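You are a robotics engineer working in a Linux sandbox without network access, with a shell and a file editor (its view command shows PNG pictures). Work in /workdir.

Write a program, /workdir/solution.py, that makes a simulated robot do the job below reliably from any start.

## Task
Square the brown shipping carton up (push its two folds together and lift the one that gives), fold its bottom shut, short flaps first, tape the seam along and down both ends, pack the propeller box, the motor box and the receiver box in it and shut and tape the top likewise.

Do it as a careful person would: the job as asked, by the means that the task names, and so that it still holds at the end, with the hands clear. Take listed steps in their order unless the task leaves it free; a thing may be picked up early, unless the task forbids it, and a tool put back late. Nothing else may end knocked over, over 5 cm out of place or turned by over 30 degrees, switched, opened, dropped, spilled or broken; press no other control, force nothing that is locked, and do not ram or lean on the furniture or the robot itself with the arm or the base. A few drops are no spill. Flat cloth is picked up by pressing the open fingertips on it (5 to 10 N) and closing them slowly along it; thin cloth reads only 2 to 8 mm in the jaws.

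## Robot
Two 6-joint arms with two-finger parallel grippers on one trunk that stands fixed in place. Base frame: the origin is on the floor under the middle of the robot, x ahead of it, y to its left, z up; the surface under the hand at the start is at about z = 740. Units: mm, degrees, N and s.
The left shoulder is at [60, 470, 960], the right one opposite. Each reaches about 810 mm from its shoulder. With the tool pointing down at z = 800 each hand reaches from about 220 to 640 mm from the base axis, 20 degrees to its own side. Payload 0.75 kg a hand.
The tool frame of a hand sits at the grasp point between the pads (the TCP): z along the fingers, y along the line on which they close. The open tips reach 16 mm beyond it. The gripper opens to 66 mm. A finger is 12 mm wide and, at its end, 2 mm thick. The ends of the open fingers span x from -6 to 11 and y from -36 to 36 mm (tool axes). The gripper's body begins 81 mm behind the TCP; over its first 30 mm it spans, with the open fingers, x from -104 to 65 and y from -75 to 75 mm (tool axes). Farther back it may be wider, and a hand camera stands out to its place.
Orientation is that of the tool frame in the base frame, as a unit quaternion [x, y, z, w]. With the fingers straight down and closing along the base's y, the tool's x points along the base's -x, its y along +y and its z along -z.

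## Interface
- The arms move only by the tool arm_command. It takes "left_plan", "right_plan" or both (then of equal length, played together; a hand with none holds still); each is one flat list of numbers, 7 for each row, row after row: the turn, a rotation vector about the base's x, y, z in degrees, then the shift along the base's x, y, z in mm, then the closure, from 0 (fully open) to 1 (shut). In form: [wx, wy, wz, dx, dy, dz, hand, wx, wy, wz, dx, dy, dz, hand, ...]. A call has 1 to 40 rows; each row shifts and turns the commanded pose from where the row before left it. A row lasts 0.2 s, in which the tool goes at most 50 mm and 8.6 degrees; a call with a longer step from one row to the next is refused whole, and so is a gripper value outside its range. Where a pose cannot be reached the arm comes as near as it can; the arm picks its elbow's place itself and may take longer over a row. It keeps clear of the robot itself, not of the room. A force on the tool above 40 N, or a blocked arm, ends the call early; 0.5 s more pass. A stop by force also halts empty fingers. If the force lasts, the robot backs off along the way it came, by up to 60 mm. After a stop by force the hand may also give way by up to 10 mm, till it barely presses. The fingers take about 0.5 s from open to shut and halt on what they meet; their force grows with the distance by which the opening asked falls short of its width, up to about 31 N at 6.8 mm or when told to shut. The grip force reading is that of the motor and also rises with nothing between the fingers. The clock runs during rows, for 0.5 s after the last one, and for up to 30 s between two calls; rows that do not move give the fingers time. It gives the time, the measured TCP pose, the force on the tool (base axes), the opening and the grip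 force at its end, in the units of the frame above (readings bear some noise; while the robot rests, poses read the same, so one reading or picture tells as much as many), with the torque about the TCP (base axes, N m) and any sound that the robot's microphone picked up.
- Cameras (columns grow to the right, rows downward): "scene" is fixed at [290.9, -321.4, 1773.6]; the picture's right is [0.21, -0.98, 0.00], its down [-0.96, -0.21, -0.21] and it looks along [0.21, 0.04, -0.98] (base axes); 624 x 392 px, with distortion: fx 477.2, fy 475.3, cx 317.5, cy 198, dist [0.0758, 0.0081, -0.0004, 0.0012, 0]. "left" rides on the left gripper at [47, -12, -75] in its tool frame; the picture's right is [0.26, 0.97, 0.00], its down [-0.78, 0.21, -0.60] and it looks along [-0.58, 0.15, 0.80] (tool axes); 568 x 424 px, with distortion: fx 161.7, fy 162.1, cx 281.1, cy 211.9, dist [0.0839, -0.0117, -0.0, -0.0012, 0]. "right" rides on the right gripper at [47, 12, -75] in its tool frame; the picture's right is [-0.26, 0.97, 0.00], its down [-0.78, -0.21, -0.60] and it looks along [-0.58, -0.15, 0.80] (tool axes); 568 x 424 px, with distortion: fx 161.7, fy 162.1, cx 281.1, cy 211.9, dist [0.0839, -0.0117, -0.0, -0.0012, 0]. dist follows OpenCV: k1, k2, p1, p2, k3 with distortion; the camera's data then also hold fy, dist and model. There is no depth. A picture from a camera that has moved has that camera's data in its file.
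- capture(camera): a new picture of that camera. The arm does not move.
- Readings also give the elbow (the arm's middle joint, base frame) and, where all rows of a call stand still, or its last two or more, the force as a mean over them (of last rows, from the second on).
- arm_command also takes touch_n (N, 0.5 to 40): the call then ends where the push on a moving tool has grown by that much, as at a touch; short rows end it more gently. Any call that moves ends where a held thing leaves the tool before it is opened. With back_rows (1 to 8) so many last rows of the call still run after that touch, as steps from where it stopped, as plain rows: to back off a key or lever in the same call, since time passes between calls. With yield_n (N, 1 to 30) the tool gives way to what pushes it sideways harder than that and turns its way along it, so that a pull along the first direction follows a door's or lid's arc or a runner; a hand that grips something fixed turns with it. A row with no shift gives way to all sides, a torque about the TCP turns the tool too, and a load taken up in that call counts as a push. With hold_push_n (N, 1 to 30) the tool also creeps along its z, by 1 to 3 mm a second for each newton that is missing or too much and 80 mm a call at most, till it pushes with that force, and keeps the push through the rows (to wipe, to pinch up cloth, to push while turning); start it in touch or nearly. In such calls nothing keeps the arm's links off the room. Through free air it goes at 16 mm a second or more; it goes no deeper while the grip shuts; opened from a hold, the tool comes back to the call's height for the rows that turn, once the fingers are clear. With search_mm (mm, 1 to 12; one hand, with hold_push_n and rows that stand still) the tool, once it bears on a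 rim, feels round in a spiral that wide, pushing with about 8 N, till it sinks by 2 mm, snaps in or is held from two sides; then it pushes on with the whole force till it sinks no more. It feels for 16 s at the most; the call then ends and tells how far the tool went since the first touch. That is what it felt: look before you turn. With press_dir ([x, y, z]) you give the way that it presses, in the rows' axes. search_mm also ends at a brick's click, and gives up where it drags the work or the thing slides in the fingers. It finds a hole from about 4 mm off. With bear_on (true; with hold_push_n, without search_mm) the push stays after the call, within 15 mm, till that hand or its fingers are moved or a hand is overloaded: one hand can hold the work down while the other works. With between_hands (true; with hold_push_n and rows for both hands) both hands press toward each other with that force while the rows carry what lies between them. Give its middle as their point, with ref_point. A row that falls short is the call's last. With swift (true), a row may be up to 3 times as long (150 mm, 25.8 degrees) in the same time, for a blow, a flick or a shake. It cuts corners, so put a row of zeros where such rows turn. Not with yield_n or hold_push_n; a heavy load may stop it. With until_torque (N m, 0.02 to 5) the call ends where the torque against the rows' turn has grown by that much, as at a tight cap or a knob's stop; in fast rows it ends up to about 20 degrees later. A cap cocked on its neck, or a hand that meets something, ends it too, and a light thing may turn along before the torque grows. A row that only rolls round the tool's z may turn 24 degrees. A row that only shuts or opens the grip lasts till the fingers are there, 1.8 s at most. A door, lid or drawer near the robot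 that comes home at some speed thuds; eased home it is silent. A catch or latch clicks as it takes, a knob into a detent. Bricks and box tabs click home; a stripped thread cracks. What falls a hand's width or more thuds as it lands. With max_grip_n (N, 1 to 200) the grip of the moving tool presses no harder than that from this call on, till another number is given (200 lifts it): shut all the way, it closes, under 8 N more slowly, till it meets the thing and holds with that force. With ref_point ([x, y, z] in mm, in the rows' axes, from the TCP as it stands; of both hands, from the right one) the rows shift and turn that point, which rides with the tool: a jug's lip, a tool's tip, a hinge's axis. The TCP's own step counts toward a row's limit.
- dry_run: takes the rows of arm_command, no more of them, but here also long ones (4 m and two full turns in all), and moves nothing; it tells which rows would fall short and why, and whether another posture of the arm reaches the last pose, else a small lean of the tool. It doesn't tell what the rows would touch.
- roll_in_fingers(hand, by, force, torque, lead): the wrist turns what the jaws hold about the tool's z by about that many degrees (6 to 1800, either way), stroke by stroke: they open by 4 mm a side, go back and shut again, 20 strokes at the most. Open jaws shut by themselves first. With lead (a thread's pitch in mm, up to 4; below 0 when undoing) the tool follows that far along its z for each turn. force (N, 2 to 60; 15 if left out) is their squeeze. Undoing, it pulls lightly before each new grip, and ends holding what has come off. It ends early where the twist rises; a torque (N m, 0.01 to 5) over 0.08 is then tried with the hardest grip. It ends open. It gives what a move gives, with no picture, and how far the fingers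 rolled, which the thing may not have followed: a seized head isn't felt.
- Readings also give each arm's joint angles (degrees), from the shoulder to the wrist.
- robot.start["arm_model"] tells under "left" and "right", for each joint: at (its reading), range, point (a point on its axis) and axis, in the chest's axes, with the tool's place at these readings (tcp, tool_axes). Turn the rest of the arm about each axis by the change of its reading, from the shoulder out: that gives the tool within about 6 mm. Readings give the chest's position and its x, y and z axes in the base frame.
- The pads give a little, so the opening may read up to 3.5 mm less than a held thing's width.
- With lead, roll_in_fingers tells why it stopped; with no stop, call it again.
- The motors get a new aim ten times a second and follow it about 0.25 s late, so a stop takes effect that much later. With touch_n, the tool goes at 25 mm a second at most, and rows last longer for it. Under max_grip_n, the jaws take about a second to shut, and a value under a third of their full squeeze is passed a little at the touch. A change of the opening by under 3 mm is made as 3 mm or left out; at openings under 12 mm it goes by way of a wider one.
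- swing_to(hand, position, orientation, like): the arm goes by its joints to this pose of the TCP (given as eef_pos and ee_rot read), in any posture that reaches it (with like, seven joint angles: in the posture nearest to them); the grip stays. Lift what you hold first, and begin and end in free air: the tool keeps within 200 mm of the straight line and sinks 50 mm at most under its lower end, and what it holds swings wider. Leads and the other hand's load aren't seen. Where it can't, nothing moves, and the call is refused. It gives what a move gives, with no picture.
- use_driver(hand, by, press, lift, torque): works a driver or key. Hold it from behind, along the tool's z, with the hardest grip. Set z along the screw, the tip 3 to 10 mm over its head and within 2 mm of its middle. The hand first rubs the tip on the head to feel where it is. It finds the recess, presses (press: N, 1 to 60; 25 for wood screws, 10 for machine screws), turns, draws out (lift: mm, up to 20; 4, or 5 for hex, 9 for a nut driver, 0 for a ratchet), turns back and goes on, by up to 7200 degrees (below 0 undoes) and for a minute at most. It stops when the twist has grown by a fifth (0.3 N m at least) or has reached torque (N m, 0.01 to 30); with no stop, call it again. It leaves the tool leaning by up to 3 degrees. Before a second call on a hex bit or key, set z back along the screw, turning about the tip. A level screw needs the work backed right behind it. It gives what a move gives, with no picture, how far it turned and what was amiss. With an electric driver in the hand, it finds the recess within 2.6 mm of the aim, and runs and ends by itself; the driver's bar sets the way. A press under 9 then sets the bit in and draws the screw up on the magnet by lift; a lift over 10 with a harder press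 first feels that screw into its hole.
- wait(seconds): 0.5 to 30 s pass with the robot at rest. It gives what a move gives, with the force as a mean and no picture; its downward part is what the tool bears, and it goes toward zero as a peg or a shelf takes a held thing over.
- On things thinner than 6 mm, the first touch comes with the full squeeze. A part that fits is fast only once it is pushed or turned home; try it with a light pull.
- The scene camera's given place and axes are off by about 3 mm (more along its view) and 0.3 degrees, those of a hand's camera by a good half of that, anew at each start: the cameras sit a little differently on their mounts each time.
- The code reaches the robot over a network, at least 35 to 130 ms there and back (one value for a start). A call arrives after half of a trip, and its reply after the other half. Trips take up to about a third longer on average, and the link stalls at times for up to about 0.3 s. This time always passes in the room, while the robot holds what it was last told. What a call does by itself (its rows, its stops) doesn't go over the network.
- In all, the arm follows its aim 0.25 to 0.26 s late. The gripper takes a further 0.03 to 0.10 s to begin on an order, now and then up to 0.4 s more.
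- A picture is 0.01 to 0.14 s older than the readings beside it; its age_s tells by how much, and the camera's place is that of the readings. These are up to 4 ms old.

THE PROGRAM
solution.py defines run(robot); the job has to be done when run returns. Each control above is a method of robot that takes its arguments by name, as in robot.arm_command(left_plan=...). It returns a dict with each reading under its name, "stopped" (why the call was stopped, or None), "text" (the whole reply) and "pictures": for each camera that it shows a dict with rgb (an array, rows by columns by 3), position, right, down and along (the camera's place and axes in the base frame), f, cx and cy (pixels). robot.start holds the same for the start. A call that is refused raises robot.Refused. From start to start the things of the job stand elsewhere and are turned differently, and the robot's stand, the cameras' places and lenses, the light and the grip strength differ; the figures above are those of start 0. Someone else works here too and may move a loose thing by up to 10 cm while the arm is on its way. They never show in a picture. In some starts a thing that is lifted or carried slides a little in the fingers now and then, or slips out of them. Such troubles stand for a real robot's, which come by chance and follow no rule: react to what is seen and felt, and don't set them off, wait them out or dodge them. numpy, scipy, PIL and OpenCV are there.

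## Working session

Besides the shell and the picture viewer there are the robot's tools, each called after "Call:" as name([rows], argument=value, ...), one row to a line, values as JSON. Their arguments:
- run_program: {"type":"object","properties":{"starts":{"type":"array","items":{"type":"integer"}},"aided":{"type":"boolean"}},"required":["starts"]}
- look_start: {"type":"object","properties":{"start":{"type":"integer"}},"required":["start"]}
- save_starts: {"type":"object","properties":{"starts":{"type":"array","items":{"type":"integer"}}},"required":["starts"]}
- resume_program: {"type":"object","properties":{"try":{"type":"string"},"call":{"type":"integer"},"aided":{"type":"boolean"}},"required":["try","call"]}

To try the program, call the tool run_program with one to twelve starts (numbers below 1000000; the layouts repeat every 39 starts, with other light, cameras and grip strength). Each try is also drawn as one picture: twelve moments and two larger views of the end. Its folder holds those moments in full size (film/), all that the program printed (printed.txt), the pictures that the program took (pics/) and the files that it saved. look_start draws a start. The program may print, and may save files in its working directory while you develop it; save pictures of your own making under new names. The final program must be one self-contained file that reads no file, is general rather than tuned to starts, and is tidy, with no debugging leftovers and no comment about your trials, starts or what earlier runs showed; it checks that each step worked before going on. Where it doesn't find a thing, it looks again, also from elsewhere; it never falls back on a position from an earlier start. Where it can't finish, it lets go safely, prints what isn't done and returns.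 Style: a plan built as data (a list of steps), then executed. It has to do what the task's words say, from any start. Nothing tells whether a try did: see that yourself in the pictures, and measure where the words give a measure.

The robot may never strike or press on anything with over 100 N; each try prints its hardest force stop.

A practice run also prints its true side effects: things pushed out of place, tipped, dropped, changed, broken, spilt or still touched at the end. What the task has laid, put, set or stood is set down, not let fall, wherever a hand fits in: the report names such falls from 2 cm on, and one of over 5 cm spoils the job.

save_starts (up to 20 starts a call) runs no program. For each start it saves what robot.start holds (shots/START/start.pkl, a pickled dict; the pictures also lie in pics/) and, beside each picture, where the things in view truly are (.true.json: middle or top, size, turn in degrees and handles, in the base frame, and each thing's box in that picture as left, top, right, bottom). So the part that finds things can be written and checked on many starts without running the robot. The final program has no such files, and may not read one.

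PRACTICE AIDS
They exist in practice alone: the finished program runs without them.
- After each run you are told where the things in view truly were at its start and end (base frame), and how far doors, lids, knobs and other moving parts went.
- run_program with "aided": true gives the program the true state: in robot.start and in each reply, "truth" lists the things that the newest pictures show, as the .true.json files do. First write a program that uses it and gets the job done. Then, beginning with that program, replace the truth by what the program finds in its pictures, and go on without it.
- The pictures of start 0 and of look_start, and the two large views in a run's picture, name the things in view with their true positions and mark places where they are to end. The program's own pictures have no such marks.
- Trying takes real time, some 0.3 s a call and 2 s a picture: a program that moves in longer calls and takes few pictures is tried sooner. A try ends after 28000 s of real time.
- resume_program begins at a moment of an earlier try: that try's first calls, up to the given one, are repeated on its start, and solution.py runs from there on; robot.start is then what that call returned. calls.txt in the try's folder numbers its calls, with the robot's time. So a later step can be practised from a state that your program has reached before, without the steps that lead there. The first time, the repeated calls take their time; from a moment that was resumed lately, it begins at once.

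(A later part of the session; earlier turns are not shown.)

```bash
cd /workdir && sed -n 1,470p dev/job.py
```

```text
from eye import *  #D
# ---------------------------------------------------------------- poses and ways

SIDE = {"left": 1, "right": -1}
AWAY = {hand: (A([240, 440 * SIDE[hand], 1050.0]), leaning(X, 10, Y)) for hand in HANDS}
BOX_LOOKOUTS = [(290, 190), (400, 220), (270, 90), (300, 330)]
GUN_LOOKOUTS = [(290, -570), (330, -400), (330, -700)]
CARTON_LOOKOUTS = [(270, -230), (380, -330)]
INSIDE_LOOKOUTS = [(340, 40), (300, 25)]


def lookout(x, y):
    """A pose from which a hand's camera looks down on the table."""
    return A([x, y, 1000.0]), leaning(X, -20, Y), 0


def survey_poses(hand, middle, gaze, count=5):
    """Poses on the hand's own side that show it the flat carton, with the wrist set as differently as may be."""
    rng, options = np.random.default_rng(0), []
    while len(options) < 40:
        p = rng.uniform([250, 140, 900], [390, 240, 990]) * [1, SIDE[hand], 1] + max(middle[1], -230) * Y
        toward = turn(Z * rng.uniform(-60, 60)) @ level(middle - SHOULDER[hand])
        R = leaning(toward, rng.uniform(0, 55), turn(Z * rng.uniform(-100, 100)) @ np.cross(Z, toward))
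        if R @ gaze @ unit(middle - p) > 0.87 and ease(hand, p, R) > 12:
            options.append((inverse(hand, p, R), p, R))
    chosen = options[:1]
    while len(chosen) < count:
        chosen.append(max(options, key=lambda o: min(norm((o[0] - c[0]) * [2, 2, 2, 1, 2, 0.7]) for c in chosen)))
    return [pose[1:] for pose in sorted(chosen, key=lambda c: c[0][5])]


def pressing(spot, yaw, lean, width=SPAN):
    """Pose in which both fingertips stand on a spot, leaning toward a bearing."""
    R = leaning(heading(yaw), lean, heading(yaw + 90))
    return at(spot - TIP * R[:, 2], spot[2] + lowest(R, width)), R, 1 - width / SPAN


def reaching(hand, spot, width=SPAN, yaw=None):
    """The pose for pressing on a spot that leans away from the shoulder no more than the reach asks."""
    yaw = bearing(spot - SHOULDER[hand]) if yaw is None else yaw
    return max((pressing(spot, yaw, lean, width) for lean in range(0, 65, 5)), key=lambda pose: min(ease(hand, *pose[:2]), 12))


# Where along the carton the hands pinch its long bottom flaps, how far from the crease, and how they are fanned there.
BACK_AT, FRONT_AT, PINCH, BACK_FAN, FRONT_FAN = 175, 88, 78, 4, 28


def flap_grip(hinge, axes, outward, bend, fan, reach):
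    """Pose for pinching a long bottom flap; outward is +1 for the back one and -1 for the front one."""
    u, n, h = axes.T
    k, s = cs(bend)
    along, normal = -k * n + outward * s * h, s * n + outward * k * h
    k, s = cs(fan)
    return hinge + reach * along, tool(-k * along - outward * s * u, -normal)


HAND_BODY = A([block((-28, 28), (-69, 69), (-81, -60)), block((-35, 35), (-78, 78), (-105, -81)),
               block((-104, -30), (-22, 22), (-145, -100)), block((35, 65), (-27, 27), (-100, -65)),
               block((-32, 32), (-35, 35), (-215, -105))])
FINGERS = A([block((-8, 12), (-42, 42), (-20, 16)), block((-22, 22), (-60, 60), (-60, -20))])
HAND_SKIN = skin(HAND_BODY)


def room(hand, p, R, solids):
    """How well a pose keeps clear of the arm's limits and the hand's body of the solids; below 0 it won't do."""
    worth = ease(hand, p, R)
    if worth < 0:
        return worth
    return min(worth, distance(p + HAND_SKIN @ R.T, np.concatenate([solids, FURNITURE])) - 6)


def roomiest(ways, solids):
    """Of these ways for the right hand, the first that has ample room, or else the one with the most; and its room."""
    rooms = [min(20, *(room("right", p, R, solids) for p, R, *_ in way)) for way in ways]
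    return ways[np.argmax(rooms)], max(rooms)


def limb(hand, q, load):
    """The solids of a forearm and its hand with what it holds."""
    p, R = forward(hand, q)
    forearm = A([block((-30, 30), (-30, 30), (-FOREARM, 0))])
    return np.concatenate([placed(np.concatenate([HAND_BODY, FINGERS, *load]), p, R),
                           placed(forearm, p - HAND * R[:, 2], turn(Z * q[0]) @ turn(Y * (q[1] + q[2])))])


def whole_arm(hand, q, load):
    upper_arm = A([block((-30, 90), (-55, 55), (0, 340))])
    return np.concatenate([limb(hand, q, load), placed(upper_arm, SHOULDER[hand], turn(Z * q[0]) @ turn(Y * q[1]))])


def resting_pose(hand, eye):
    """A pose out of the way, swung outward as far as it takes for the arm not to hide the work from a camera at eye."""
    sights = A(list(product(range(220, 621, 40), range(-300, 301, 40), (TABLE, TABLE + 130, TABLE + 260)))) - eye
    options = []
    for swing, stretch in product((0, 40, 70, 100, 130), (0, 130)):
        (p, R), about = AWAY[hand], turn(SIDE[hand] * swing * Z)
        pose = SHOULDER[hand] + about @ (p + stretch * X - SHOULDER[hand]), about @ R
        hidden = (entry(whole_arm(hand, inverse(hand, *pose), []), eye, sights) < 1).mean()
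        options.append((hidden + (swing + stretch) / 5000, pose))
    return min(options, key=lambda option: option[0])[1]


def route(hand, start, end, load, solids):
    """Joint angles to pass through so that the arm gets from start to end clear of the solids."""
    index, weights, _ = rim(limb(hand, start, load), 30)

    def gap(q):
        return distance(np.einsum("ni,nij->nj", weights, limb(hand, q, load)[index]), solids)

    def clear(a, b, need=30):
        count = int(abs((b - a) * [1, 1, 1, 0.6, 0.6, 0.3]).max() / 2.5) + 2
        for q in rng.permutation(np.linspace(a, b, count)):
            if gap(q) < min(need, *(0.8 * g + norm((q - e)[:5]) / 3 for e, g in ends)):
                return False
        return True

    rng, ends = np.random.default_rng(0), [(q, gap(q)) for q in (start, end)]
    if clear(start, end):
        return [end]
    for need, spread in product((30, 12), np.linspace(0.3, 2.5, 300)):
        vias = np.linspace(start, end, 4)[1:3] + spread * (rng.normal(size=(2, 6)) * 7 + rng.normal(size=6) * 10 - [0, 12, 0, 0, 0, 0])
        way = [start, *vias, end]
        if all(q[4] > 15 and ease(hand, *forward(hand, q)) > 0 for q in vias) and all(clear(a, b, need) for a, b in zip(way, way[1:])):
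            return way[1:]
    raise Trouble(f"the {hand} hand finds no free way")


def wall_lookouts(hand, mount, spot, outward, solids):
    """Poses, the best first, in which a hand's camera sees a spot on a wall above its fingers."""
    place, axes = mount
    options = []
    for swing, rise, reach, roll in product((0, -25, 25, -50, 50), (20, 35, 50), (140, 190), range(0, 360, 30)):
        back = -slant(bearing(-outward) + swing, 90 - rise)
        R = turn(roll * back) @ tool(-back, Z) @ tool(axes @ [0, -0.5, 1], Y).T
        eye = spot + reach * back
        p = eye - R @ place
        if ease(hand, p, R) > 10 and entry(solids, eye, A([spot + 4 * outward - 20 * Z - eye]))[0] > 1:
            free = distance(skin(limb(hand, inverse(hand, p, R), []), 30), solids)
            if free > 15:
                options.append((min(free, 30) + 15 * back @ outward, p, R))
    return [option[1:] for option in sorted(options, key=lambda option: -option[0])]


def slant(yaw, lean):
    k, s = cs(lean)
    return s * heading(yaw) - k * Z


GUN_GRIP = A([-53, -18, -6.0])
GUN_TOOL = tool(slant(0, 50), -Y)
GUN = A([block((-154, -24), (-29, -5), (-18, 18)), block((-18, 93), (-48, 63), (-29, 25)), block((93, 154), (-63, -15), (-29, 25))])


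def gun_way(place, spin):
    """Over the gun, at its handle, and up with it; the hand is turned by spin about the handle."""
    p, axes = at(place, GUN_HEIGHT - 7) + turn(Z * place[2]) @ [GUN_GRIP[0] + 1, -17, 0], turn(Z * (place[2] + spin))
    return [(p + axes @ [ahead, 0, up], axes @ tool(slant(0, lean), -Y)) for ahead, up, lean in (
        (-20, 90, 35), (0, 0, 35), (5, 50, 35), (20, 100, 42), (60, 200, 54))]


def easy_gun_way(place):
    """The way to the gun with the least spin that keeps the forearm's roll within its range, or None."""
    for spin in range(0, 27, 3):
        way = gun_way(place, spin)
        if all(ease("right", *pose) > 5 and inverse("right", *pose)[3] > 0 for pose in way):
            return way
    return None


def handy_gun_place(place):
    """The nearest place at which the gun can be taken up with ease."""
    steps = sorted(A(list(product(range(-160, 161, 20), range(-160, 161, 20), range(-90, 91, 6)))), key=lambda step: apart(step, 0 * step))
    doubts = (10, 10, -6), (10, -10, 6)
    return next((goal for goal in place + steps if goal[0] > 380 and all(easy_gun_way(goal + doubt) for doubt in doubts)), place)


def handle_grip(place, face, along, ahead, up, lean, jaws=1):
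    """Pose for holding the gun's handle from above, moved ahead and up from there; face is -1 if the gun is overturned."""
    axes = turn(Z * place[2])
    return at(place, GUN_HEIGHT - 5) + axes @ [along + ahead, -17 * face, up], axes @ tool(slant(0, lean), jaws * face * Y)


# An overturned gun is hoisted by its tail till it hangs; then it is swung ahead, its head set on the table, and its tail
# drawn back and down. Each step tells how far ahead the hand is, how far up, and its lean.
TAIL, HOIST_AT, LAY_AT = -130, A([480, -560, 90.0]), A([490, -560, 10.0])
HOIST = [(0, 0, 0), (20, 160, 0), (100, 325, 0)]
LAY_DOWN = [(110, 325, 0), (190, 300, 50), (185, 275, 50), (120, 246, 48), (72, 205, 42), (32, 150, 35), (6, 84, 28),
            (0, 14, 20), (-20, 90, 20)]
HANGING = A([block((-130, 130), (-85, 85), (20, 300))])


def gun_pose(roller, travel, pitch, grip=GUN_GRIP, hand=GUN_TOOL):
    k, s = cs(pitch)
    axes = np.column_stack([-k * travel - s * Z, k * Z - s * travel, np.cross(Z, travel)])
    return roller + axes @ (grip - ROLLER), axes @ hand


# The roller's way over the carton: along the seam, above the top, the gun's pitch, the push along and the push up.
START_WALL = [(-135, -43, 88, 6, 0), (-135, -26, 84, 6, 0), (-135, -8, 76, 5, 0), (-133, 6, 68, 2.5, 0),
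              (-116, 14, 61, 1.5, 0), (-106, 9, 60, 2, -5), (-94, 9, 60, 3, -8.5), (-90, 9, 60, 0, -3)]
SEAM = [(-80, 9, 52, 3, -8), (-50, 9, 42, 3, -7.5), (-15, 9, 38, 3, -7.5), (20, 9, 36, 3, -7.5), (52, 9, 34, 3, -7.5),
        (80, 9, 31, 3, -6.5), (95, 10, 29, 2.5, -5), (106, 11, 27, 2, -2)]
CORNER = [(124, 9, 25, 0, -2), (137, 0, 23, -1, -1), (130, -10, 22, -5.5, -1)]
WIDE_CORNER = [(150, -2, 23, 0, 0), (147, -14, 22, 0, -1), (130, -14, 22, -5.5, -1)]
END_WALL = [(127, -24, 22, -7, -1), (127, -38, 22, -7, -1)]
CUT = [(129, -37, 34, -7, 0), (134, -37, 45, -7, 0), (138, -37, 56, -7, 0), (143, -37, 68, -6, 0)]


def wall_grips(place, height, roll, push=0, gap=0):
    """Both hands' open fingertips on the long walls, rolled about the line between them."""
    across, grips = heading(place[2] + 90), {}
    for hand, side in SIDE.items():
        inward = side * across
        R = turn(roll * across) @ tool(inward, np.cross(inward, Z)) @ turn(-9 * cs(roll)[0] * Y)
        grips[hand] = at(place, height) - (SHORT / 2 + BOARD + gap) * inward - R @ [3.5, 0, TIP], R, 0, push * inward
    return grips


def box_grip(foot, yaw, size, lean, along):
    """Pose for holding a box whose underside's middle is at foot; the camera is on the side away from yaw."""
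    axes = turn(Z * yaw)
    return foot + axes @ [along, 0, size[2] - 8], axes @ tool(slant(0, lean), Y)


def drags(hand, size, place):
    """Ways to draw a box toward the left shoulder, by its end or from behind: first and last pose, closure, pull, merit."""
    foot = at(place, TABLE)
    home, out = bearing(SHOULDER["left"] - foot), level(foot - SHOULDER[hand])
    for yaw, lean in product((place[2], place[2] + 180), (20, 30, 40, 45, 50)):
        p, R = box_grip(foot, yaw, size, lean, 22 - size[0] / 2)
        for swing, length in product((0, 25, 50), (60, 110)):
            pull = length * heading(home + swing)
            yield (p, R), (p + pull, R), 0, pull, 3
        R, end = (leaning(out, angle, np.cross(Z, out)) for angle in (lean, lean - 18))
        normal = heading(yaw + 90)
        beyond, pull = size[1] / 2 + 15 + 8 * (R[:, 2] @ normal) / -R[2, 2], -85 * normal
        for along in (-34, -17, 0, 17, 34):
            tips = foot + along * heading(yaw) + beyond * normal + (size[2] - 8) * Z
            yield (tips - R @ [3.5, 0, TIP], R), (tips + pull - 6 * Z - end @ [3.5, 0, TIP], end), 0.9, pull, -abs(along) / 10


# The boxes go across the middle of the carton, two below and one on top, so that the short flaps can swing past them.
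# For each: the hand's lean and how far from the box's middle it holds, then the box's way (along, across, up).
PACKING = {"propeller box": ((25, 46), [(12, 0, 205), (23, 3, 60), (23, 3, 7)]),
           "motor box": ((15, 20), [(8, -10, 205), (-38, -10, 65), (-38, -10, 7)]),
           "receiver box": ((14, 31), [(10, -20, 205), (-3, -20, 72), (-3, -20, 45)])}
CLOSE_UP = [(-30, 0, 210), (-74, 0, 75), (-74, 0, 46), (-49, 0, 46), (-59, 0, 52), (-30, 0, 210)]  # the way of the fingers' sides
PLAIN_GRIPS = [(10, 0), (0, 0), (20, 0), (30, 0), (30, -20), (40, -24)]


def apart(a, b, period=360):
    """How far two places differ, a degree counting as 2 mm."""
    return math.hypot(*(a[:2] - b[:2]), 2 * wrap(a[2] - b[2], period))


def together(stages):
    return {hand: [stage[hand] for stage in stages] for hand in HANDS}


# Where both hands reach the carton for each kind of work, and how that place moves with each mm the table stands farther off.
STATIONS = {"flat": ((431, 35, -88), (1, 0)), "short flaps": ((352, 30, -131), (0.5, 0.6)), "seam": ((370, -100, 160), (0.8, 0)),
            "turning": ((400, -30, 180), (0.3, 0)), "packing": ((380, 0, 180), (0.6, 0))}
NUDGE = 42
CARTON_DOUBT = (20, 20, 8, 10, 8, 8, 8, 8)


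# ---------------------------------------------------------------- the job

class Job:
    """What is known of the scene, the steps of the work and their checks."""

    def __init__(self, robot):
        self.robot, self.body = robot, Body(robot)
        self.eyes = Eyes(robot, self.body)
        self.rest = {hand: resting_pose(hand, A(robot.start["pictures"]["scene"]["position"])) for hand in HANDS}
        self.flat = self.carton = self.gun = self.leaflet = None  # where the things were last seen
        self.boxes, self.parked = {}, set()
        self.loads = {hand: [] for hand in HANDS}  # the solids that each hand carries, in its axes
        self.held = self.put = self.gun_home = self.way_back = self.edges = self.top = None
        self.upright = self.stroked = self.handled = False
        self.tilt = 0  # of the gun about its length: 90 or -90 while it stands on edge, 180 while it lies overturned
        self.ahead, self.nudged, self.drift, self.slip = 0, 0, 0, np.zeros(6)

    def station(self, name):
        place, drift = STATIONS[name]
        place = place + self.ahead * A([*drift, 0])
        if self.carton is not None:
            place[2] = self.carton[2] + wrap(place[2] - self.carton[2])
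        return place

    def rim_middle(self):
        return at(self.carton, TABLE + 2 * HINGE_LONG + (0 if self.upright else FLAP))

    def fixtures(self):
        return FURNITURE if self.leaflet is None else np.concatenate([FURNITURE, leaflet(self.leaflet)])

    def obstacles(self, but=None):
        parts = [self.fixtures()]
        if self.flat is not None:
            parts.append(blank(self.flat) if self.carton is None else standing(self.carton, self.upright))
        parts += [lying(BOXES[name].size, place) for name, place in self.boxes.items() if name != but]
        if self.gun is not None and not self.loads["right"]:
            axes = turn(Z * self.gun[2]) @ turn(-20 * (self.tilt < 0) * Y) @ turn(X * self.tilt)
            parts.append(placed(GUN, at(self.gun, GUN_HEIGHT + 20 * abs(axes[2, 1])), axes))
        return np.concatenate(parts)

    def travel(self, within=9, **goals):
        """Take the hands to far poses, one after the other, round whatever is in the way."""
        body = self.body
        for hand, (p, R, *rest) in goals.items():
            other = HANDS[hand == "left"]
            solids = np.concatenate([self.obstacles(), limb(other, body[other].q, self.loads[other])])
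            way = route(hand, body[hand].aim, body[hand].solve(p, R, None), self.loads[hand], solids)
            body.go(**{hand: [(*forward(hand, q), *rest[:1]) for q in way]}, by_joints=True, within=within)

    def arms(self, view):
        """The solids of the arms that may stand in a camera's way."""
        return np.concatenate([whole_arm(hand, arm.q, self.loads[hand]) for hand, arm in self.body.arms.items()
                               if norm(arm.p - view.place) > 120])

    def glimpse(self, least):
        """The carton as the scene camera shows it past the arms; None if it doesn't fit or less than this share is in sight."""
        view = self.eyes.look()
        arms = self.arms(view)
        in_sight = (entry(arms, view.place, skin(standing(self.carton, self.upright), 40) - view.place) > 1).mean()
        fit = match_carton(view, self.carton, CARTON_DOUBT, self.upright, arms)
        print('    glimpse', fit.values[:4] - self.carton[:4], round(fit.share, 2), round(in_sight, 2))  #D
        return fit.values if fit.share > 0.5 and in_sight > least else None

    def approach(self, within=9, **goals):
        """Take the hands to the carton, and make sure that it is still there when they arrive."""
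        place = self.carton
        self.travel(within, **goals)
        seen = self.glimpse(0)
        if seen is None or apart(seen, place) > 14:
            self.withdraw(*goals)
            if apart(self.see_carton(), place) > 12:
                raise Trouble("the carton has been moved")
            self.travel(within, **goals)

    def withdraw(self, *hands):
        """Take hands out of the way and out of the scene camera's view."""
        self.travel(**{hand: self.rest[hand] for hand in hands if not self.resting(hand)}, within=99)

    def resting(self, hand):
        return norm(self.body[hand].p - self.rest[hand][0]) < 40

    def recover(self):
        """After trouble: ease off, get clear, set down whatever is still held, and fetch the gun if it has fallen."""
        body = self.body
        for hand in HANDS:
            arm = body[hand]
            if arm.width < 12:
                self.unload(hand)
            if self.resting(hand):
                continue
            grip = None if self.loads[hand] else max(0, 1 - (arm.width + 22) / SPAN)
            ways = [(arm.p, arm.R, grip, NO_PUSH)], [(arm.p + 50 * Z - 25 * arm.R[:, 2],)], [(arm.p + 50 * Z,)]
            for way in ways:
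                with suppress(Trouble):
                    body.move(**{hand: way}, speed=12, hold=2)
                    if way is not ways[0]:
                        break
        if self.loads["left"]:
            self.set_down()
        if self.loads["right"]:
            self.return_gun()
        self.withdraw(*HANDS)
        if self.handled:
            self.tidy_up()
            self.withdraw("right")

    def unload(self, hand):
        self.loads[hand], self.body[hand].weight, self.body[hand].point = [], (NO_PUSH, NO_PUSH), NO_PUSH

    # ------------------------------------------------------------ looking

    def views(self, first, hand, places):
        """Pictures to search in, each taken only if the ones before didn't do: from where a hand is, then from elsewhere."""
        if first:
            yield self.eyes.look(first)
        self.withdraw(*(h for h in HANDS if not self.loads[h] and not self.body[h].push.any()))
        yield self.eyes.look()
        for place in places:
            try:
                self.travel(**{hand: lookout(*place)}, within=99)
            except Trouble:
                continue
            yield self.eyes.look(hand)

    def see_blank(self):
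        for view in self.views(None, "right", CARTON_LOOKOUTS):
            place = find_blank(view)
            print('   blank', place, self.robot.truth.get('c', {}).get('centre'), self.robot.truth.get('c', {}).get('yaw'))  #D
            if place is not None:
                self.flat = place
                return place
        raise Trouble("the flat carton is not in sight")

    def see_carton(self, spread=CARTON_DOUBT):
        for view in self.views(None, "right", CARTON_LOOKOUTS):
            fit = find_carton(view, self.carton, spread, self.upright, self.arms(view))
            print('   carton', fit.values, round(fit.share, 2))  #D
            if fit.share > 0.5:
                self.carton = fit.values
                return fit.values
        raise Trouble("the carton does not stand as it should")

    def see_box(self, name, hand, *first):
        for view in chain(first, self.views(hand, "left", BOX_LOOKOUTS)):
            place = find_box(BOXES[name], view, self.boxes.get(name), self.fixtures())
            print('   box', name, place, [self.robot.truth.get(name, {}).get(k) for k in ('centre', 'yaw')])  #D
            if place is not None:
                self.boxes[name] = place
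                return place
        raise Trouble(f"the {name} is not in sight")

    def sight_gun(self, views):
        """The gun's place and tilt."""
        searched = []
        for view in views:
            searched.append(view)
            for tilt, find, least in ((0, find_gun, 0.5), (180, find_overturned_gun, 0.4)):
                place, share = find(view)
                print('   gun', tilt, place, round(share, 2), [self.robot.truth.get('red tape gun', {}).get(k) for k in ('centre', 'yaw', 'tilt')])  #D
                if share > least:
                    return place, tilt
        print('   gun 90', [find_gun_on_edge(view) for view in searched if not self.robot.fake])  #D
        place, share = max(map(find_gun_on_edge, searched), key=lambda fit: fit[1])
        if share < 0.4:
            raise Trouble("the tape gun is not in sight")
        return place, 90 * plate_side(searched, place)

    def see_gun(self, hand, *first):
        place, self.tilt = self.sight_gun(chain(first, self.views(hand, "right", GUN_LOOKOUTS)))
        if self.gun is None or not (self.tilt or self.handled or apart(place, self.gun) < 40):
            self.gun_home = place  # someone else has put it there
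        self.gun, self.handled = place, False
        return place

    def calibrate(self):
        """Show the flat carton to all cameras, to learn how far the readings of the joints are off."""
        body, eyes = self.body, self.eyes
        body.go(**self.rest, by_joints=True, within=99)
        flat, scene = self.see_blank(), eyes.look()
        middle = at(flat, TABLE) + SHORT / 2 * heading(flat[2])
        shots = {hand: [] for hand in HANDS}
        for left, right in zip(*(survey_poses(hand, middle, eyes.mounts[hand][1][:, 2]) for hand in HANDS)):
            body.go(left=left, right=right, by_joints=True, within=99)
            for hand in HANDS:
                shots[hand].append((eyes.look(hand), body[hand].q))
        eyes.calibrate(scene, shots, flat)

    def survey(self):
        body, eyes = self.body, self.eyes
        body.go(left=lookout(*BOX_LOOKOUTS[0]), right=lookout(*GUN_LOOKOUTS[0]), by_joints=True, within=99)
        left, right = eyes.look("left"), eyes.look("right")
        body.go(**self.rest, by_joints=True, within=99)
        scene = eyes.look()
        near, side = np.transpose([table_edges(view) for view in (scene, left, right)])
        self.edges, self.leaflet = (np.median(near), min(side[:2])), find_leaflet(scene)
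        self.ahead = np.clip(self.edges[0] - 260, 0, 40)
        print('   edges', near, side, 'leaflet', self.leaflet)  #D
        self.see_blank()
        self.see_gun(None, right, scene)
        for name in BOXES:
            self.see_box(name, None, scene, left)

    def cramped(self):
        """By how much the leaflet's foot stands nearer than the flat carton's far edge will lie."""
```

```bash
cd /workdir && sed -n 470,950p dev/job.py
```

```text
        """By how much the leaflet's foot stands nearer than the flat carton's far edge will lie."""
        if self.leaflet is None:
            return 0
        foot = at(self.leaflet, 0) + np.outer(np.linspace(-215, 215, 44), heading(self.leaflet[2]))
        return max(0, STATIONS["flat"][0][0] + self.ahead + 144 - foot[foot[:, 1] > -260, 0].min(initial=999))

    def make_room(self):
        """Ease the leaflet back, by well under 5 cm and only once, where it leaves too little room."""
        body, way = self.body, min(self.cramped() - 8, NUDGE - self.nudged)
        if way > 6:
            back = heading(self.leaflet[2] + 90)
            p, R, grip = pressing(at(self.leaflet, TABLE + 22) + 12 * back, self.leaflet[2] + 90, 20)
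            self.travel(right=(p - 20 * back + 40 * Z, R, grip), within=5)
            body.go(right=(p - 12 * back,), speed=12)
            self.nudged, self.leaflet = self.nudged + way, self.leaflet + way * back
            body.move(right=(p + way * back,), speed=5)
            body.move(right=body.shift("right", 40 * Z - 20 * back), speed=15)
            self.withdraw("right")
            seen = find_leaflet(self.eyes.look())
            print('   leaflet', self.leaflet, seen, self.robot.truth.get('leaflet'))  #D
            if seen is not None:
                self.leaflet = seen

    def roomy(self):
        return self.cramped() < 55

    # ------------------------------------------------------------ boxes

    def draw_near(self, name):
        """Drag a box that lies too far off to be lifted."""
        body, size, place = self.body, BOXES[name].size, self.boxes[name]
        solids, away = self.obstacles(name), at(place, 960) - SHOULDER["left"]
        others, options = skin(solids[2:]), []
        for hand in HANDS:
            for first, last, grip, pull, merit in drags(hand, size, place):
                gain, free = norm(away) - norm(away + pull), min(room(hand, *first, solids), room(hand, *last, solids), 10)
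                if gain > 30 and free > 1:
                    crowded = max(0, 15 - distance(others, lying(size, place + pull)))
                    options.append((free + merit + gain / 15 - crowded, hand, first, last, grip, pull))
        if not options:
            raise Trouble(f"the {name} is out of reach")
        _, hand, (p, R), (end, end_axes), grip, pull = max(options, key=lambda option: option[0])
        print('   drag', hand, _, grip, pull)  #D
        self.travel(**{hand: (p + 60 * Z, R, 0)}, within=5)
        seen = self.see_box(name, hand)
        if apart(place, seen, 180) < 20 and norm(body[hand].p - p) < 80:
            off = at(seen - place, 0)
            body.go(**{hand: (p + off + 28 * Z, R, grip)}, speed=15, within=2)
            body.go(**{hand: (p + off,)}, speed=8, within=4)
            body.move(**{hand: (None, None, grip or 1)}, hold=2)
            body.move(**{hand: (end + off, end_axes)}, speed=12)
            body.move(**{hand: body.shift(hand, -0.1 * pull if grip else 0, grip)}, hold=2)
            body.move(**{hand: body.shift(hand, 60 * Z)}, speed=15)
            self.boxes[name] = seen + pull
            self.withdraw(hand)
            self.see_box(name, None)

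    def grip_for(self, name, grips):
        """The best of these grips that the left hand can get on a box as it lies: yaw, lean and where along it. Or None."""
        place, size, solids = self.boxes[name], BOXES[name].size, self.obstacles(name)
        worth, *grip = max((min(room("left", *box_grip(at(place, TABLE), yaw, size, *grip), solids), 14) - rank, yaw, *grip)
                           for yaw in (place[2], place[2] + 180) for rank, grip in enumerate(grips))
        return grip if worth > 3 else None

    def pick(self, name, grips):
        """Take a box up with the left hand."""
        body, size = self.body, BOXES[name].size
        if name not in self.boxes:
            self.see_box(name, None)
        for attempt in range(8):
            place, choice = self.boxes[name], self.grip_for(name, grips)
            if choice is None:
                (self.park if self.grip_for(name, PLAIN_GRIPS) else self.draw_near)(name)
                continue
            yaw, *grip = choice
            p, R = box_grip(at(place, TABLE), yaw, size, *grip)
            self.travel(left=(p + 70 * Z, R, 0), within=5)
            seen = self.see_box(name, "left")
            if apart(place, seen, 180) < 20 and (norm(body["left"].p - p) < 90 or attempt > 3):
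                break
        else:
            raise Trouble(f"the left hand finds no grip on the {name}")
        foot, yaw = at(seen, TABLE), yaw + wrap(seen[2] - place[2], 180)
        p, R = box_grip(foot, yaw, size, *grip)
        if norm(body["left"].p - p) > 110:
            self.travel(left=(p + 70 * Z, R, 0))
        body.go(left=(p + 30 * Z, R), speed=18, within=2)
        body.go(left=(p,), speed=10, within=99)
        if body["left"].p[2] > p[2] + 9:
            raise Trouble(f"the fingers came down on the {name}")
        body.move(left=(None, None, 1), hold=2)
        if abs(body["left"].width - size[1]) > 6:
            raise Trouble(f"the fingers missed the {name}")
        self.loads["left"] = [placed(parcel(size), R.T @ (foot - p), R.T @ turn(Z * yaw))]
        self.held = name, grip, A([*seen[:2], yaw])
        del self.boxes[name]
        body.move(left=(p + 70 * Z,), speed=18)

    def release(self, spare=SPAN):
        """Let go of a box that has been set down, opening by so much more than its width, and lift the hand off it."""
        body, name, width = self.body, self.held[0], BOXES[self.held[0]].size[1]
        if body["left"].width < width - 6:
            raise Trouble(f"the {name} is no longer in the fingers")
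        body.move(left=(None, None, max(0, 1 - (width + spare) / SPAN)), hold=2)
        self.unload("left")
        body.move(left=body.shift("left", 70 * Z), speed=18)

    def row(self):
        """The y from which on a box is clear of the work."""
        return min(self.edges[1] - 40, 290)

    def free_place(self, size, grips, row):
        """The nearest free place from a row on, toward the table's left end, at which a box can be held with these grips."""
        (near, side), solids = self.edges, self.obstacles()
        start, others = max(near - 10, 235), skin(solids[2:])
        places = [A([x, y, 0]) for x in np.arange(start + size[0] / 2, 680, 4) for y in np.arange(row, side - 29, 10)]
        for place in sorted(places, key=lambda place: place[0] + 4 * place[1]):
            if distance(others, lying(np.add(size, (22, 48, 0)), place)) > 2 and all(
                    room("left", *box_grip(at(place, TABLE), 0, size, *grip), solids) > 4 for grip in grips):
                return place
        return None

    def set_down(self):
        """Park the box in the hand, ready for packing; failing that, lay it where it is easier to take, or where it was."""
        body, (name, grip, origin), size = self.body, self.held, BOXES[self.held[0]].size
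        wishes = (PACKING[name][0], self.row()), (PLAIN_GRIPS[0], 140)
        places = (self.free_place(size, (grip, next_grip), row) for next_grip, row in wishes)
        place = next((place for place in places if place is not None), origin)
        p, R = box_grip(at(place, TABLE), place[2], size, *grip)
        self.travel(left=(p + 65 * Z, R), within=5)
        body.go(left=(p + 14 * Z,), speed=16, within=4)
        body.move(left=(p,), speed=5)
        self.release()
        self.boxes[name] = place
        if place is not origin and place[1] >= self.row():
            self.parked.add(name)

    def park(self, name):
        for _ in range(2):
            self.parked.discard(name)
            self.pick(name, PLAIN_GRIPS)
            self.set_down()
            if name in self.parked:
                break

    def clear_table(self):
        for name in BOXES.keys() - self.boxes.keys():
            self.see_box(name, None)
        for name in sorted(BOXES.keys() - self.parked, key=lambda name: norm(at(self.boxes[name], 960) - SHOULDER["left"])):
            self.park(name)

    def table_clear(self):
        self.withdraw("left")
        for name in BOXES:
            if self.see_box(name, None)[1] < self.row() - 25:
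                self.parked.discard(name)
        return len(self.parked) == len(BOXES)

    def inside(self, step):
        """The point so far along the carton, across it and above the table, and the bearing of the carton's short walls."""
        yaw = self.carton[2] + self.carton[3]
        return at(self.carton, TABLE) + turn(Z * (yaw - 90)) @ step, yaw

    def pack(self, name):
        body, (grip, way) = self.body, PACKING[name]
        self.pick(name, [grip])
        way = [box_grip(*self.inside(step), BOXES[name].size, *grip) for step in way]
        self.approach(left=way[0], within=4)
        body.go(left=way[1], speed=16, within=2)
        body.move(left=way[2:], speed=5)
        if norm(body["left"].p - way[-1][0]) > 10:
            raise Trouble(f"the {name} does not go down into the carton")
        self.release(10)
        self.put = name
        body.move(left=way[0], speed=20)
        self.robot.tr()  #D

    def close_up(self):
        """Draw the motor box up to the propeller box, across the gap that was left for a finger."""
        body, way = self.body, []
        for spot, yaw in map(self.inside, CLOSE_UP):
            R = leaning(heading(yaw + 90), 30, -heading(yaw))
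            way.append((spot - R @ [10, 0, 4], R, 1 / 3))
        self.approach(left=way[0], within=4)
        body.go(left=way[1], speed=16, within=2)
        body.move(left=way[2:4], speed=4)
        if body.lag("left") > 9:
            raise Trouble("the motor box does not follow the fingers")
        body.move(left=way[4:], speed=16)
        self.robot.tr()  #D

    def packed(self, name):
        """Whether the box shows in the carton: by its colour or, under glare, as a patch where it was let go."""
        self.withdraw("left")
        place = self.see_carton()
        shares = (inside_shares(view, BOXES[name], place, PACKING[name][1][-1]) for view in self.views(None, "left", INSIDE_LOOKOUTS))
        return any(coloured > 0.15 or (name == self.put and covered > 0.8) for coloured, covered in shares)

    # ------------------------------------------------------------ squaring up

    def drag(self, ways, solids):
        """Press the right hand's fingertips on a thing, and lead it along the roomiest of these ways."""
        body, (way, _) = self.body, roomiest(ways, solids)
        p, R, grip = way[0]
        self.travel(right=(p + 60 * Z, R, grip))
        body.go(right=(p + 10 * Z,), speed=18, within=4)
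        body.move(right=[(p,), (p, None, None, -10 * Z)], speed=5)
        rise, push = (body["right"].p[2] - p[2]) * Z, 4 * unit(way[-1][0] - p) - 10 * Z
        body.move(right=[(p + rise, R, None, push) for p, R, _ in way], speed=14)
        body.move(right=[body.shift("right", 0, None, NO_PUSH), body.shift("right", 60 * Z)], speed=20)

    def place_blank(self):
        """Drag the flat carton to where both hands reach it."""
        self.carton = None
        goal = self.station("flat") - min(self.cramped(), 18) * X
        for _ in range(4):
            if apart(self.see_blank(), goal) < 14:
                return
            places = np.linspace(self.flat, goal, 5)
            ways = [[pressing(at(place, TABLE + 12) + turn(Z * place[2]) @ [100, 25, 0], place[2] + swing, lean) for place in places]
                    for lean in (10, 0, 20, 30) for swing in (90, 110, 130, 70, 50)]
            self.drag(ways, self.obstacles())
            self.flat = goal
            self.withdraw("right")
        raise Trouble("the flat carton does not follow the fingers")

    def opening_grips(self, x, y, yaw, rise, lift, angle, back_bend, front_bend, pull):
        axes = carton_axes(yaw, rise)
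        u, n, h = axes.T
        k, s = cs(angle)
        across = SHORT * (k * u + s * h)
        origin = at(A([x + self.ahead / 2, y, 0]) - across / 2, TABLE + lift + (HINGE_LONG + FLAP) * cs(rise)[1])
        hinge = origin - HINGE_LONG * n
        front = flap_grip(hinge + FRONT_AT * u + 2 * h, axes, -1, front_bend, FRONT_FAN, PINCH)
        back = flap_grip(hinge + (BACK_AT - SHORT) * u + across + 5 * h, axes, 1, back_bend, BACK_FAN, PINCH)
        force = pull * (k * h - s * u)
        return (*front, None, -force), (*back, None, force)

    def catch_flap(self):
        """Hold the flat carton down, and get a finger under the flap of the wall that lies uppermost."""
        body = self.body
        origin, axes = at(self.flat, TABLE), carton_axes(self.flat[2])
        u, n, _ = axes.T
        spot, hold, _ = reaching("left", origin + 125 * u + 15 * n + 12 * Z)
        hinge = origin + BACK_AT * u - HINGE_LONG * n + 11 * Z
        steepness = np.interp(self.flat[0], (404, 425), (69, 62))  # the greater, the nearer the robot's stand is
        R = flap_grip(hinge, axes, 1, steepness, BACK_FAN, 0)[1]
        near_tip = TIP * R[:, 2] + SPAN / 2 * R[:, 1]
        start = at(hinge - (FLAP + 7) * n - near_tip, TABLE + lowest(R))
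        body.go(left=(spot + 90 * Z, hold, 0), right=(start + 110 * Z, R, 0), by_joints=True, within=9)
        body.go(left=(spot + 10 * Z,), right=(start + 10 * Z,), within=4)
        body.move(left=[(spot,), (spot, None, None, -15 * Z)], right=[(start,), (start, None, None, -3 * Z)], speed=6)
        start[2] = body["right"].p[2]
        body.move(left=(None, None, None, -15 * Z - 2 * n),
                  right=[(start + 2 * Z, None, None, NO_PUSH), (start + 8 * n + 3.5 * Z,),
                         (start + 10 * n + 5 * Z, None, None, 3 * n)], speed=4)
        for bend, depth in ((10, 6), (25, 8), (40, 10), (55, 12), (66, 14)):
            k, s = cs(bend)
            edge = hinge + FLAP * (s * Z - k * n)
            push = 2.5 * (k * n - s * Z) + min(4, bend / 7) * (k * Z + s * n)
            body.move(left=(None, None, None, -15 * Z - (push @ n) * n),
                      right=(edge + depth * R[:, 2] - near_tip, None, None, push), speed=9)
        p, R = flap_grip(hinge, axes, 1, 62, BACK_FAN, PINCH)
        body.move(right=(p, R, 1), speed=9, hold=2)
        self.robot.tr()  #D
        if body["right"].width < 1.5:
            raise Trouble("the flap slipped off the finger")

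    def pull_open(self):
        """Raise the carton by that flap, take the opposite one, draw the walls apart and stand it on end."""
        body = self.body
        back_off = level(SHOULDER["left"] - body["left"].p)
        body.move(left=[body.shift("left", 0, None, NO_PUSH), body.shift("left", 30 * Z + 30 * back_off),
                        body.shift("left", 150 * Z + 130 * back_off)], right=body.shift("right", 0, None, NO_PUSH))
        (p, R, *_), back = self.opening_grips(345, -85, -88, 45, 2, 2, 42, 0, 0)
        body.go(left=(p - 150 * R[:, 2], R, 0.45), by_joints=True, within=9)
        body.go(right=back, speed=20)
        body.go(left=(p - 55 * R[:, 2], R, 0.45))
        body.go(left=(p,), speed=12)
        body.move(left=(None, None, 1), hold=3)
        if min(body[hand].width for hand in HANDS) < 1.5:
            raise Trouble("the hands do not hold both flaps")
        stages = [self.opening_grips(*stage) for stage in (
            (338, -82, -92, 50, 10, 10, 35, 0, 1), (335, -80, -97, 55, 16, 20, 30, 0, 2), (335, -80, -105, 64, 20, 33, 27, 3, 3),
            (335, -80, -112, 72, 20, 45, 25, 5, 3), (340, -75, -121, 82, 20, 58, 22, 8, 3), (350, -70, -131, 90, 18, 75, 20, 10, 3),
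            (360, -65, -142, 90, 18, 92, 20, 12, 3), (365, -60, -148, 90, 18, 104, 20, 12, 3), (370, -55, -140, 90, 16, 88, 20, 6, 1),
            (375, -50, -131, 90, 12, 74, 20, 2, 0), (375, -50, -131, 90, 1, 74, 20, 2, 0))]
        for part in (stages[:8], stages[8:]):
            body.move(left=[front for front, _ in part], right=[back for _, back in part], speed=12)
            self.robot.tr()  #D
        self.carton = A([375 + self.ahead / 2, -50, -131, 66, 0, 0, -23, 0])
        body.move(left=(None, None, 0.5), right=(None, None, 0.5), hold=3)
        body.move(**{hand: body.shift(hand, -45 * body[hand].R[:, 2]) for hand in HANDS}, speed=15)
        body.go(**AWAY, by_joints=True, within=99)

    def stands(self):
        guess = A([375, -50, -131, 60, 0, 0, -23, 0.0]) if self.carton is None else self.carton
        self.withdraw(*HANDS)
        view = self.eyes.look()
        fit = find_carton(view, guess, CARTON_DOUBT, False, self.arms(view))
        print('   stands', fit.values, round(fit.share, 2))  #D
        self.carton = fit.values if fit.share > 0.55 else None
        return self.carton is not None

    def fold_grips(self, middle, diagonal, angle, depth, width, push):
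        k, s = cs(angle)
        across = A([LONG + SHORT * k, SHORT * s])
        e, bisector = heading(diagonal), heading(diagonal - bearing(across) + angle / 2)
        grips = {}
        for hand, side in SIDE.items():
            R = leaning(side * bisector, 65, np.cross(side * bisector, Z))
            tips = at(middle, TABLE + FLAP + HINGE_LONG) - side * (e * norm(across) / 2 - depth * bisector)
            grips[hand] = tips - TIP * R[:, 2], R, 1 - width / SPAN, side * push * e
        return grips

    def push_folds(self):
        """Push the two folds together, past square, till the carton springs back to square."""
        body, end, goal = self.body, self.station("short flaps") + 36 * Z, 137
        for _ in range(4):
            x, y, yaw, rest = self.carton[:4]
            if rest > 89.5:
                break
            k, s = cs(rest)
            start = A([x, y, yaw + bearing([LONG + SHORT * k, SHORT * s])])
            width = 24 + (rest - 63) * 0.6
            if self.resting("left"):
                self.approach(**self.fold_grips(start, start[2], rest, -45, width, 0), within=5)
            body.go(**self.fold_grips(start, start[2], rest, -8, width, 0), speed=15, within=3)
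            stages = []
            for share in np.linspace(0, 1, 6):
                angle = rest + share * (goal - rest)
                k, s = cs(angle)
                force = min(550, 16 * (angle - rest)) * math.hypot(LONG + SHORT * k, SHORT * s) / (LONG * SHORT * s)
                k, s = cs(angle / 2)
                reach, place = width / 2 / cs(rest / 2)[1] + share, start + share * (end - start)
                stages.append(self.fold_grips(place, place[2], angle, reach * k - 8, 2 * reach * s, force))
            body.move(**together(stages), speed=8)
            self.robot.tr()  #D
            body.move(**self.fold_grips(end, end[2], 88, -10, 48, 0), speed=10)
            body.go(**self.fold_grips(end, end[2], 88, -45, 48, 0), speed=20, within=99)
            self.carton[:4] = *end[:2], end[2] - 35, 88
            seen = self.glimpse(0.55)
            self.carton = self.see_carton() if seen is None else seen
            print('   pushed', self.carton)  #D
            goal = min(goal + 91.5 - self.carton[3], 141)
        self.withdraw(*HANDS)

    def square_up(self):
        """A carton that is even a little askew would shear when its short flaps are pushed in."""
        station = self.station("short flaps")
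        if self.carton[3] < (89 if max(self.carton[[5, 7]]) < 30 else 82):
            if apart(self.carton, station) > 125 or abs(self.carton[2] - station[2]) > 20:
                self.slide("short flaps")
            self.push_folds()

    def square(self):
        return 86 < self.see_carton()[3] < 98

    # ------------------------------------------------------------ flaps

    def fold_short(self):
        """Bend both short flaps in so far that they spring back to about level."""
        body, yaw, middle = self.body, self.carton[2], self.rim_middle() - HINGE_LONG * Z
        ways = {}
        for hand, side in SIDE.items():
            inward = side * heading(yaw)
            hinge = middle - inward * LONG / 2 + HINGE_SHORT * Z + 3 * heading(yaw + 90)
            ways[hand] = []
            for bend, reach, lean in ((-12, 69, 25), (0, 69, 25), (15, 69, 25), (30, 69, 25), (45, 68, 25), (65, 65, 25), (85, 61, 25),
                                      (105, 57, 23), (130, 55, 15), (160, 55, 2)):
                k, s = cs(bend)
                normal = s * Z - k * inward
                R = leaning(inward, lean, heading(yaw - 90))
                tip = hinge + reach * (k * Z + s * inward) + (BOARD + 1 + 5.5 * abs(R[:, 0] @ normal)) * normal
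                push = np.clip(bend / 35, 0, 1) * 240 / reach * (-normal - 0.6 * max(k, 0) * Z)
                ways[hand].append((tip - R @ [3.5, 0, TIP], R, 0, push))
        self.approach(**{hand: (way[0][0] + 37 * Z, way[0][1], way[0][2]) for hand, way in ways.items()})
        body.go(**{hand: way[0] for hand, way in ways.items()}, speed=20)
        for i in range(1, 6):
            body.move(**{hand: way[i] for hand, way in ways.items()}, speed=7)
            ahead = [side * heading(yaw) @ (body[hand].p - ways[hand][i][0]) for hand, side in SIDE.items()]
            if i in (3, 4) and not self.upright and max(self.carton[[5, 7]]) < 15 and shear_seen(
                    [self.eyes.look(hand) for hand in HANDS], self.carton, 15 * i - 32):
                body.move(**{hand: way[0] for hand, way in ways.items()}, speed=7)
                raise Trouble("the carton shears")
            if i == 3 and max(self.carton[[5, 7]]) < 15 and max(ahead) > 6 + 99 * self.robot.fake:
                raise Trouble("a hand does not bear on its flap")
        body.move(**{hand: way[6:] for hand, way in ways.items()}, speed=9, hold=20)
        self.robot.tr()  #D
        for hand, side in SIDE.items():  # a flap springs back the farther, the more its hand fell short
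            self.carton[6 + side] = np.clip(94 - 0.6 * body.lag(hand), 0, 90)
        body.move(**{hand: [(*way[8][:3], way[8][3] / 2), (*way[7][:3], NO_PUSH), way[6][:3], (way[6][0] + 75 * Z,)]
                     for hand, way in ways.items()}, speed=14)

    def short_flaps_down(self):
        return self.square() and min(self.carton[[5, 7]]) > 72

    def slide(self, station):
        """Take the open carton along the table by a long flap: by the back one in the right hand, where that can be reached."""
        body, goal, height = self.body, self.station(station), self.rim_middle()[2]
        if max(self.carton[[4, 6]]) > 20 or (norm(self.carton[:2] - goal[:2]) < 12 and abs(self.carton[2] - goal[2]) < 3.5):
            return
        places = np.linspace(self.carton[:3], goal, 5)

        def grips(outward, along, fan, roll):
            """From over the flap at the start to over it at the goal."""
            for (x, y, yaw), reach in zip(places[[0, 0, 1, 2, 3, 4, 4]], (112, 72, 72, 72, 72, 72, 112)):
                hinge = A([x, y, height]) + outward * (SHORT + BOARD) / 2 * heading(yaw + self.carton[3]) + along * heading(yaw)
                p, R = flap_grip(hinge, carton_axes(yaw, 90), outward, -self.carton[5 + outward], fan, reach)
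                yield p, R @ turn(roll * Z)

        def worth(choice):
            return min(25, *(ease(choice[0], *pose) for pose in grips(*choice[1:]))) - abs(choice[3]) / 20 - abs(choice[2]) / 20

        choice = max(product(["right"], [1], [0], range(0, 50, 5), [0]), key=worth)
        if worth(choice) < 0:
            choice = max(product(HANDS, (1, -1), (0, -60, 60), range(-45, 46, 15), (0, 180)), key=worth)
        print('    slide', choice, worth(choice))  #D
        hand, way = choice[0], list(grips(*choice[1:]))
        self.approach(**{hand: (*way[0], 0)})
        body.go(**{hand: way[1]}, speed=15)
        body.move(**{hand: (None, None, 1)}, hold=3)
        if body[hand].width < 1.5:
            raise Trouble("the fingers missed the flap")
        body.move(**{hand: way[2:-1]}, speed=16)
        body.move(**{hand: (None, None, 0.3)}, hold=2)
        body.move(**{hand: way[-1]}, speed=20)
        self.carton[:3] = goal
        if apart(self.see_carton(), goal) > 25:
            raise Trouble("the carton did not follow the hand")

    def fold_long(self):
        """Fold the long flaps down; the left hand stays on them."""
        body, rim_middle, (yaw, _, front, _, back, _) = self.body, self.rim_middle(), self.carton[2:]
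        self.top, across, self.stroked = rim_middle + BOARD * Z, heading(yaw + 90), False

        def on_flap(inward, bend, reach):
            k, s = cs(bend)
            normal = s * Z - k * inward
            return rim_middle + 42 * heading(yaw) - inward * SHORT / 2 + reach * (k * Z + s * inward) + BOARD * normal, normal

        def left(bend, reach, force):
            spot, normal = on_flap(across, bend, reach)
            R = leaning(across, 42 + max(bend, 0) / 9, heading(yaw + 180))
            return spot + 16 * heading(yaw) + 6.5 * abs(R[:, 0] @ normal) * normal - R @ [3.5, 0, TIP], R, 0, -force * normal

        def right(bend, reach, force):
            spot, normal = on_flap(-across, bend, reach)
            R = leaning(-across, 42 - bend / 4, -across)
            return spot - R @ [3.5, 35, TIP], R, 0, -force * normal

        brace, start = left(0, -14, 0), right(back - 14, 66, 0)
        self.approach(left=(brace[0] - 40 * across, *brace[1:3]), right=(start[0] + 25 * unit(across + Z * (back > 0)), *start[1:3]))
        body.go(left=(brace[0] - 6 * across,), right=start, speed=20)
        body.move(left=brace, right=right(back - 3, 66, 0), speed=5)
        steps = [(back + 15, 66, 2.5), (back + 30, 66, 4.5)] if back < 0 else []
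        steps += [step for step in ((35, 64, 5.5), (55, 62, 6), (75, 59, 6.5), (90, 57, 7)) if step[0] > back - 5]
        for part in filter(None, (steps[:3], steps[3:])):
            body.move(left=[left(0, -14, force * cs(bend)[0]) for bend, _, force in part], right=[right(*step) for step in part], speed=9)
            self.robot.tr()  #D
        hook, steps = right(90, 57, 10), [(15, 70, 2.5), (30, 70, 5), (45, 72, 5.5), (58, 80, 5), (70, 89, 4.5), (81, 95, 4.5), (90, 97, 5)]
        reach = np.interp(front, *np.transpose(steps)[:2])
        clear = [left(0, 90, 0)] if front > 20 else []
        body.move(left=[(brace[0] - 22 * across,), *clear, left(front - 14, reach, 0)], right=hook, speed=14)
        steps = [(front, reach, 0)] + [step for step in steps if step[0] > front - 3]
        for part in filter(None, (steps[:3], steps[3:5], steps[5:])):
            body.move(left=[left(*step) for step in part],
                      right=[(*hook[:3], hook[3] - force * cs(bend)[0] * across) for bend, _, force in part], speed=9)
            self.robot.tr()  #D
            if body.lag("left") > 22 + 99 * self.robot.fake:
                raise Trouble("the long flaps jam")
        body.move(left=(None, None, None, -13 * Z), right=(None, None, None, NO_PUSH))
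        body.move(right=body.shift("right", 80 * Z + 40 * across), speed=20)
        self.carton[4:] = 90
        self.top[:2] = self.see_carton((8, 8, 3, 2, 0, 0, 0, 0))[:2]

    # ------------------------------------------------------------ taping

    def grasp_handle(self, pose, within):
        self.body.go(right=pose, speed=12, within=within)
        self.body.move(right=(None, None, 1), hold=4)
```

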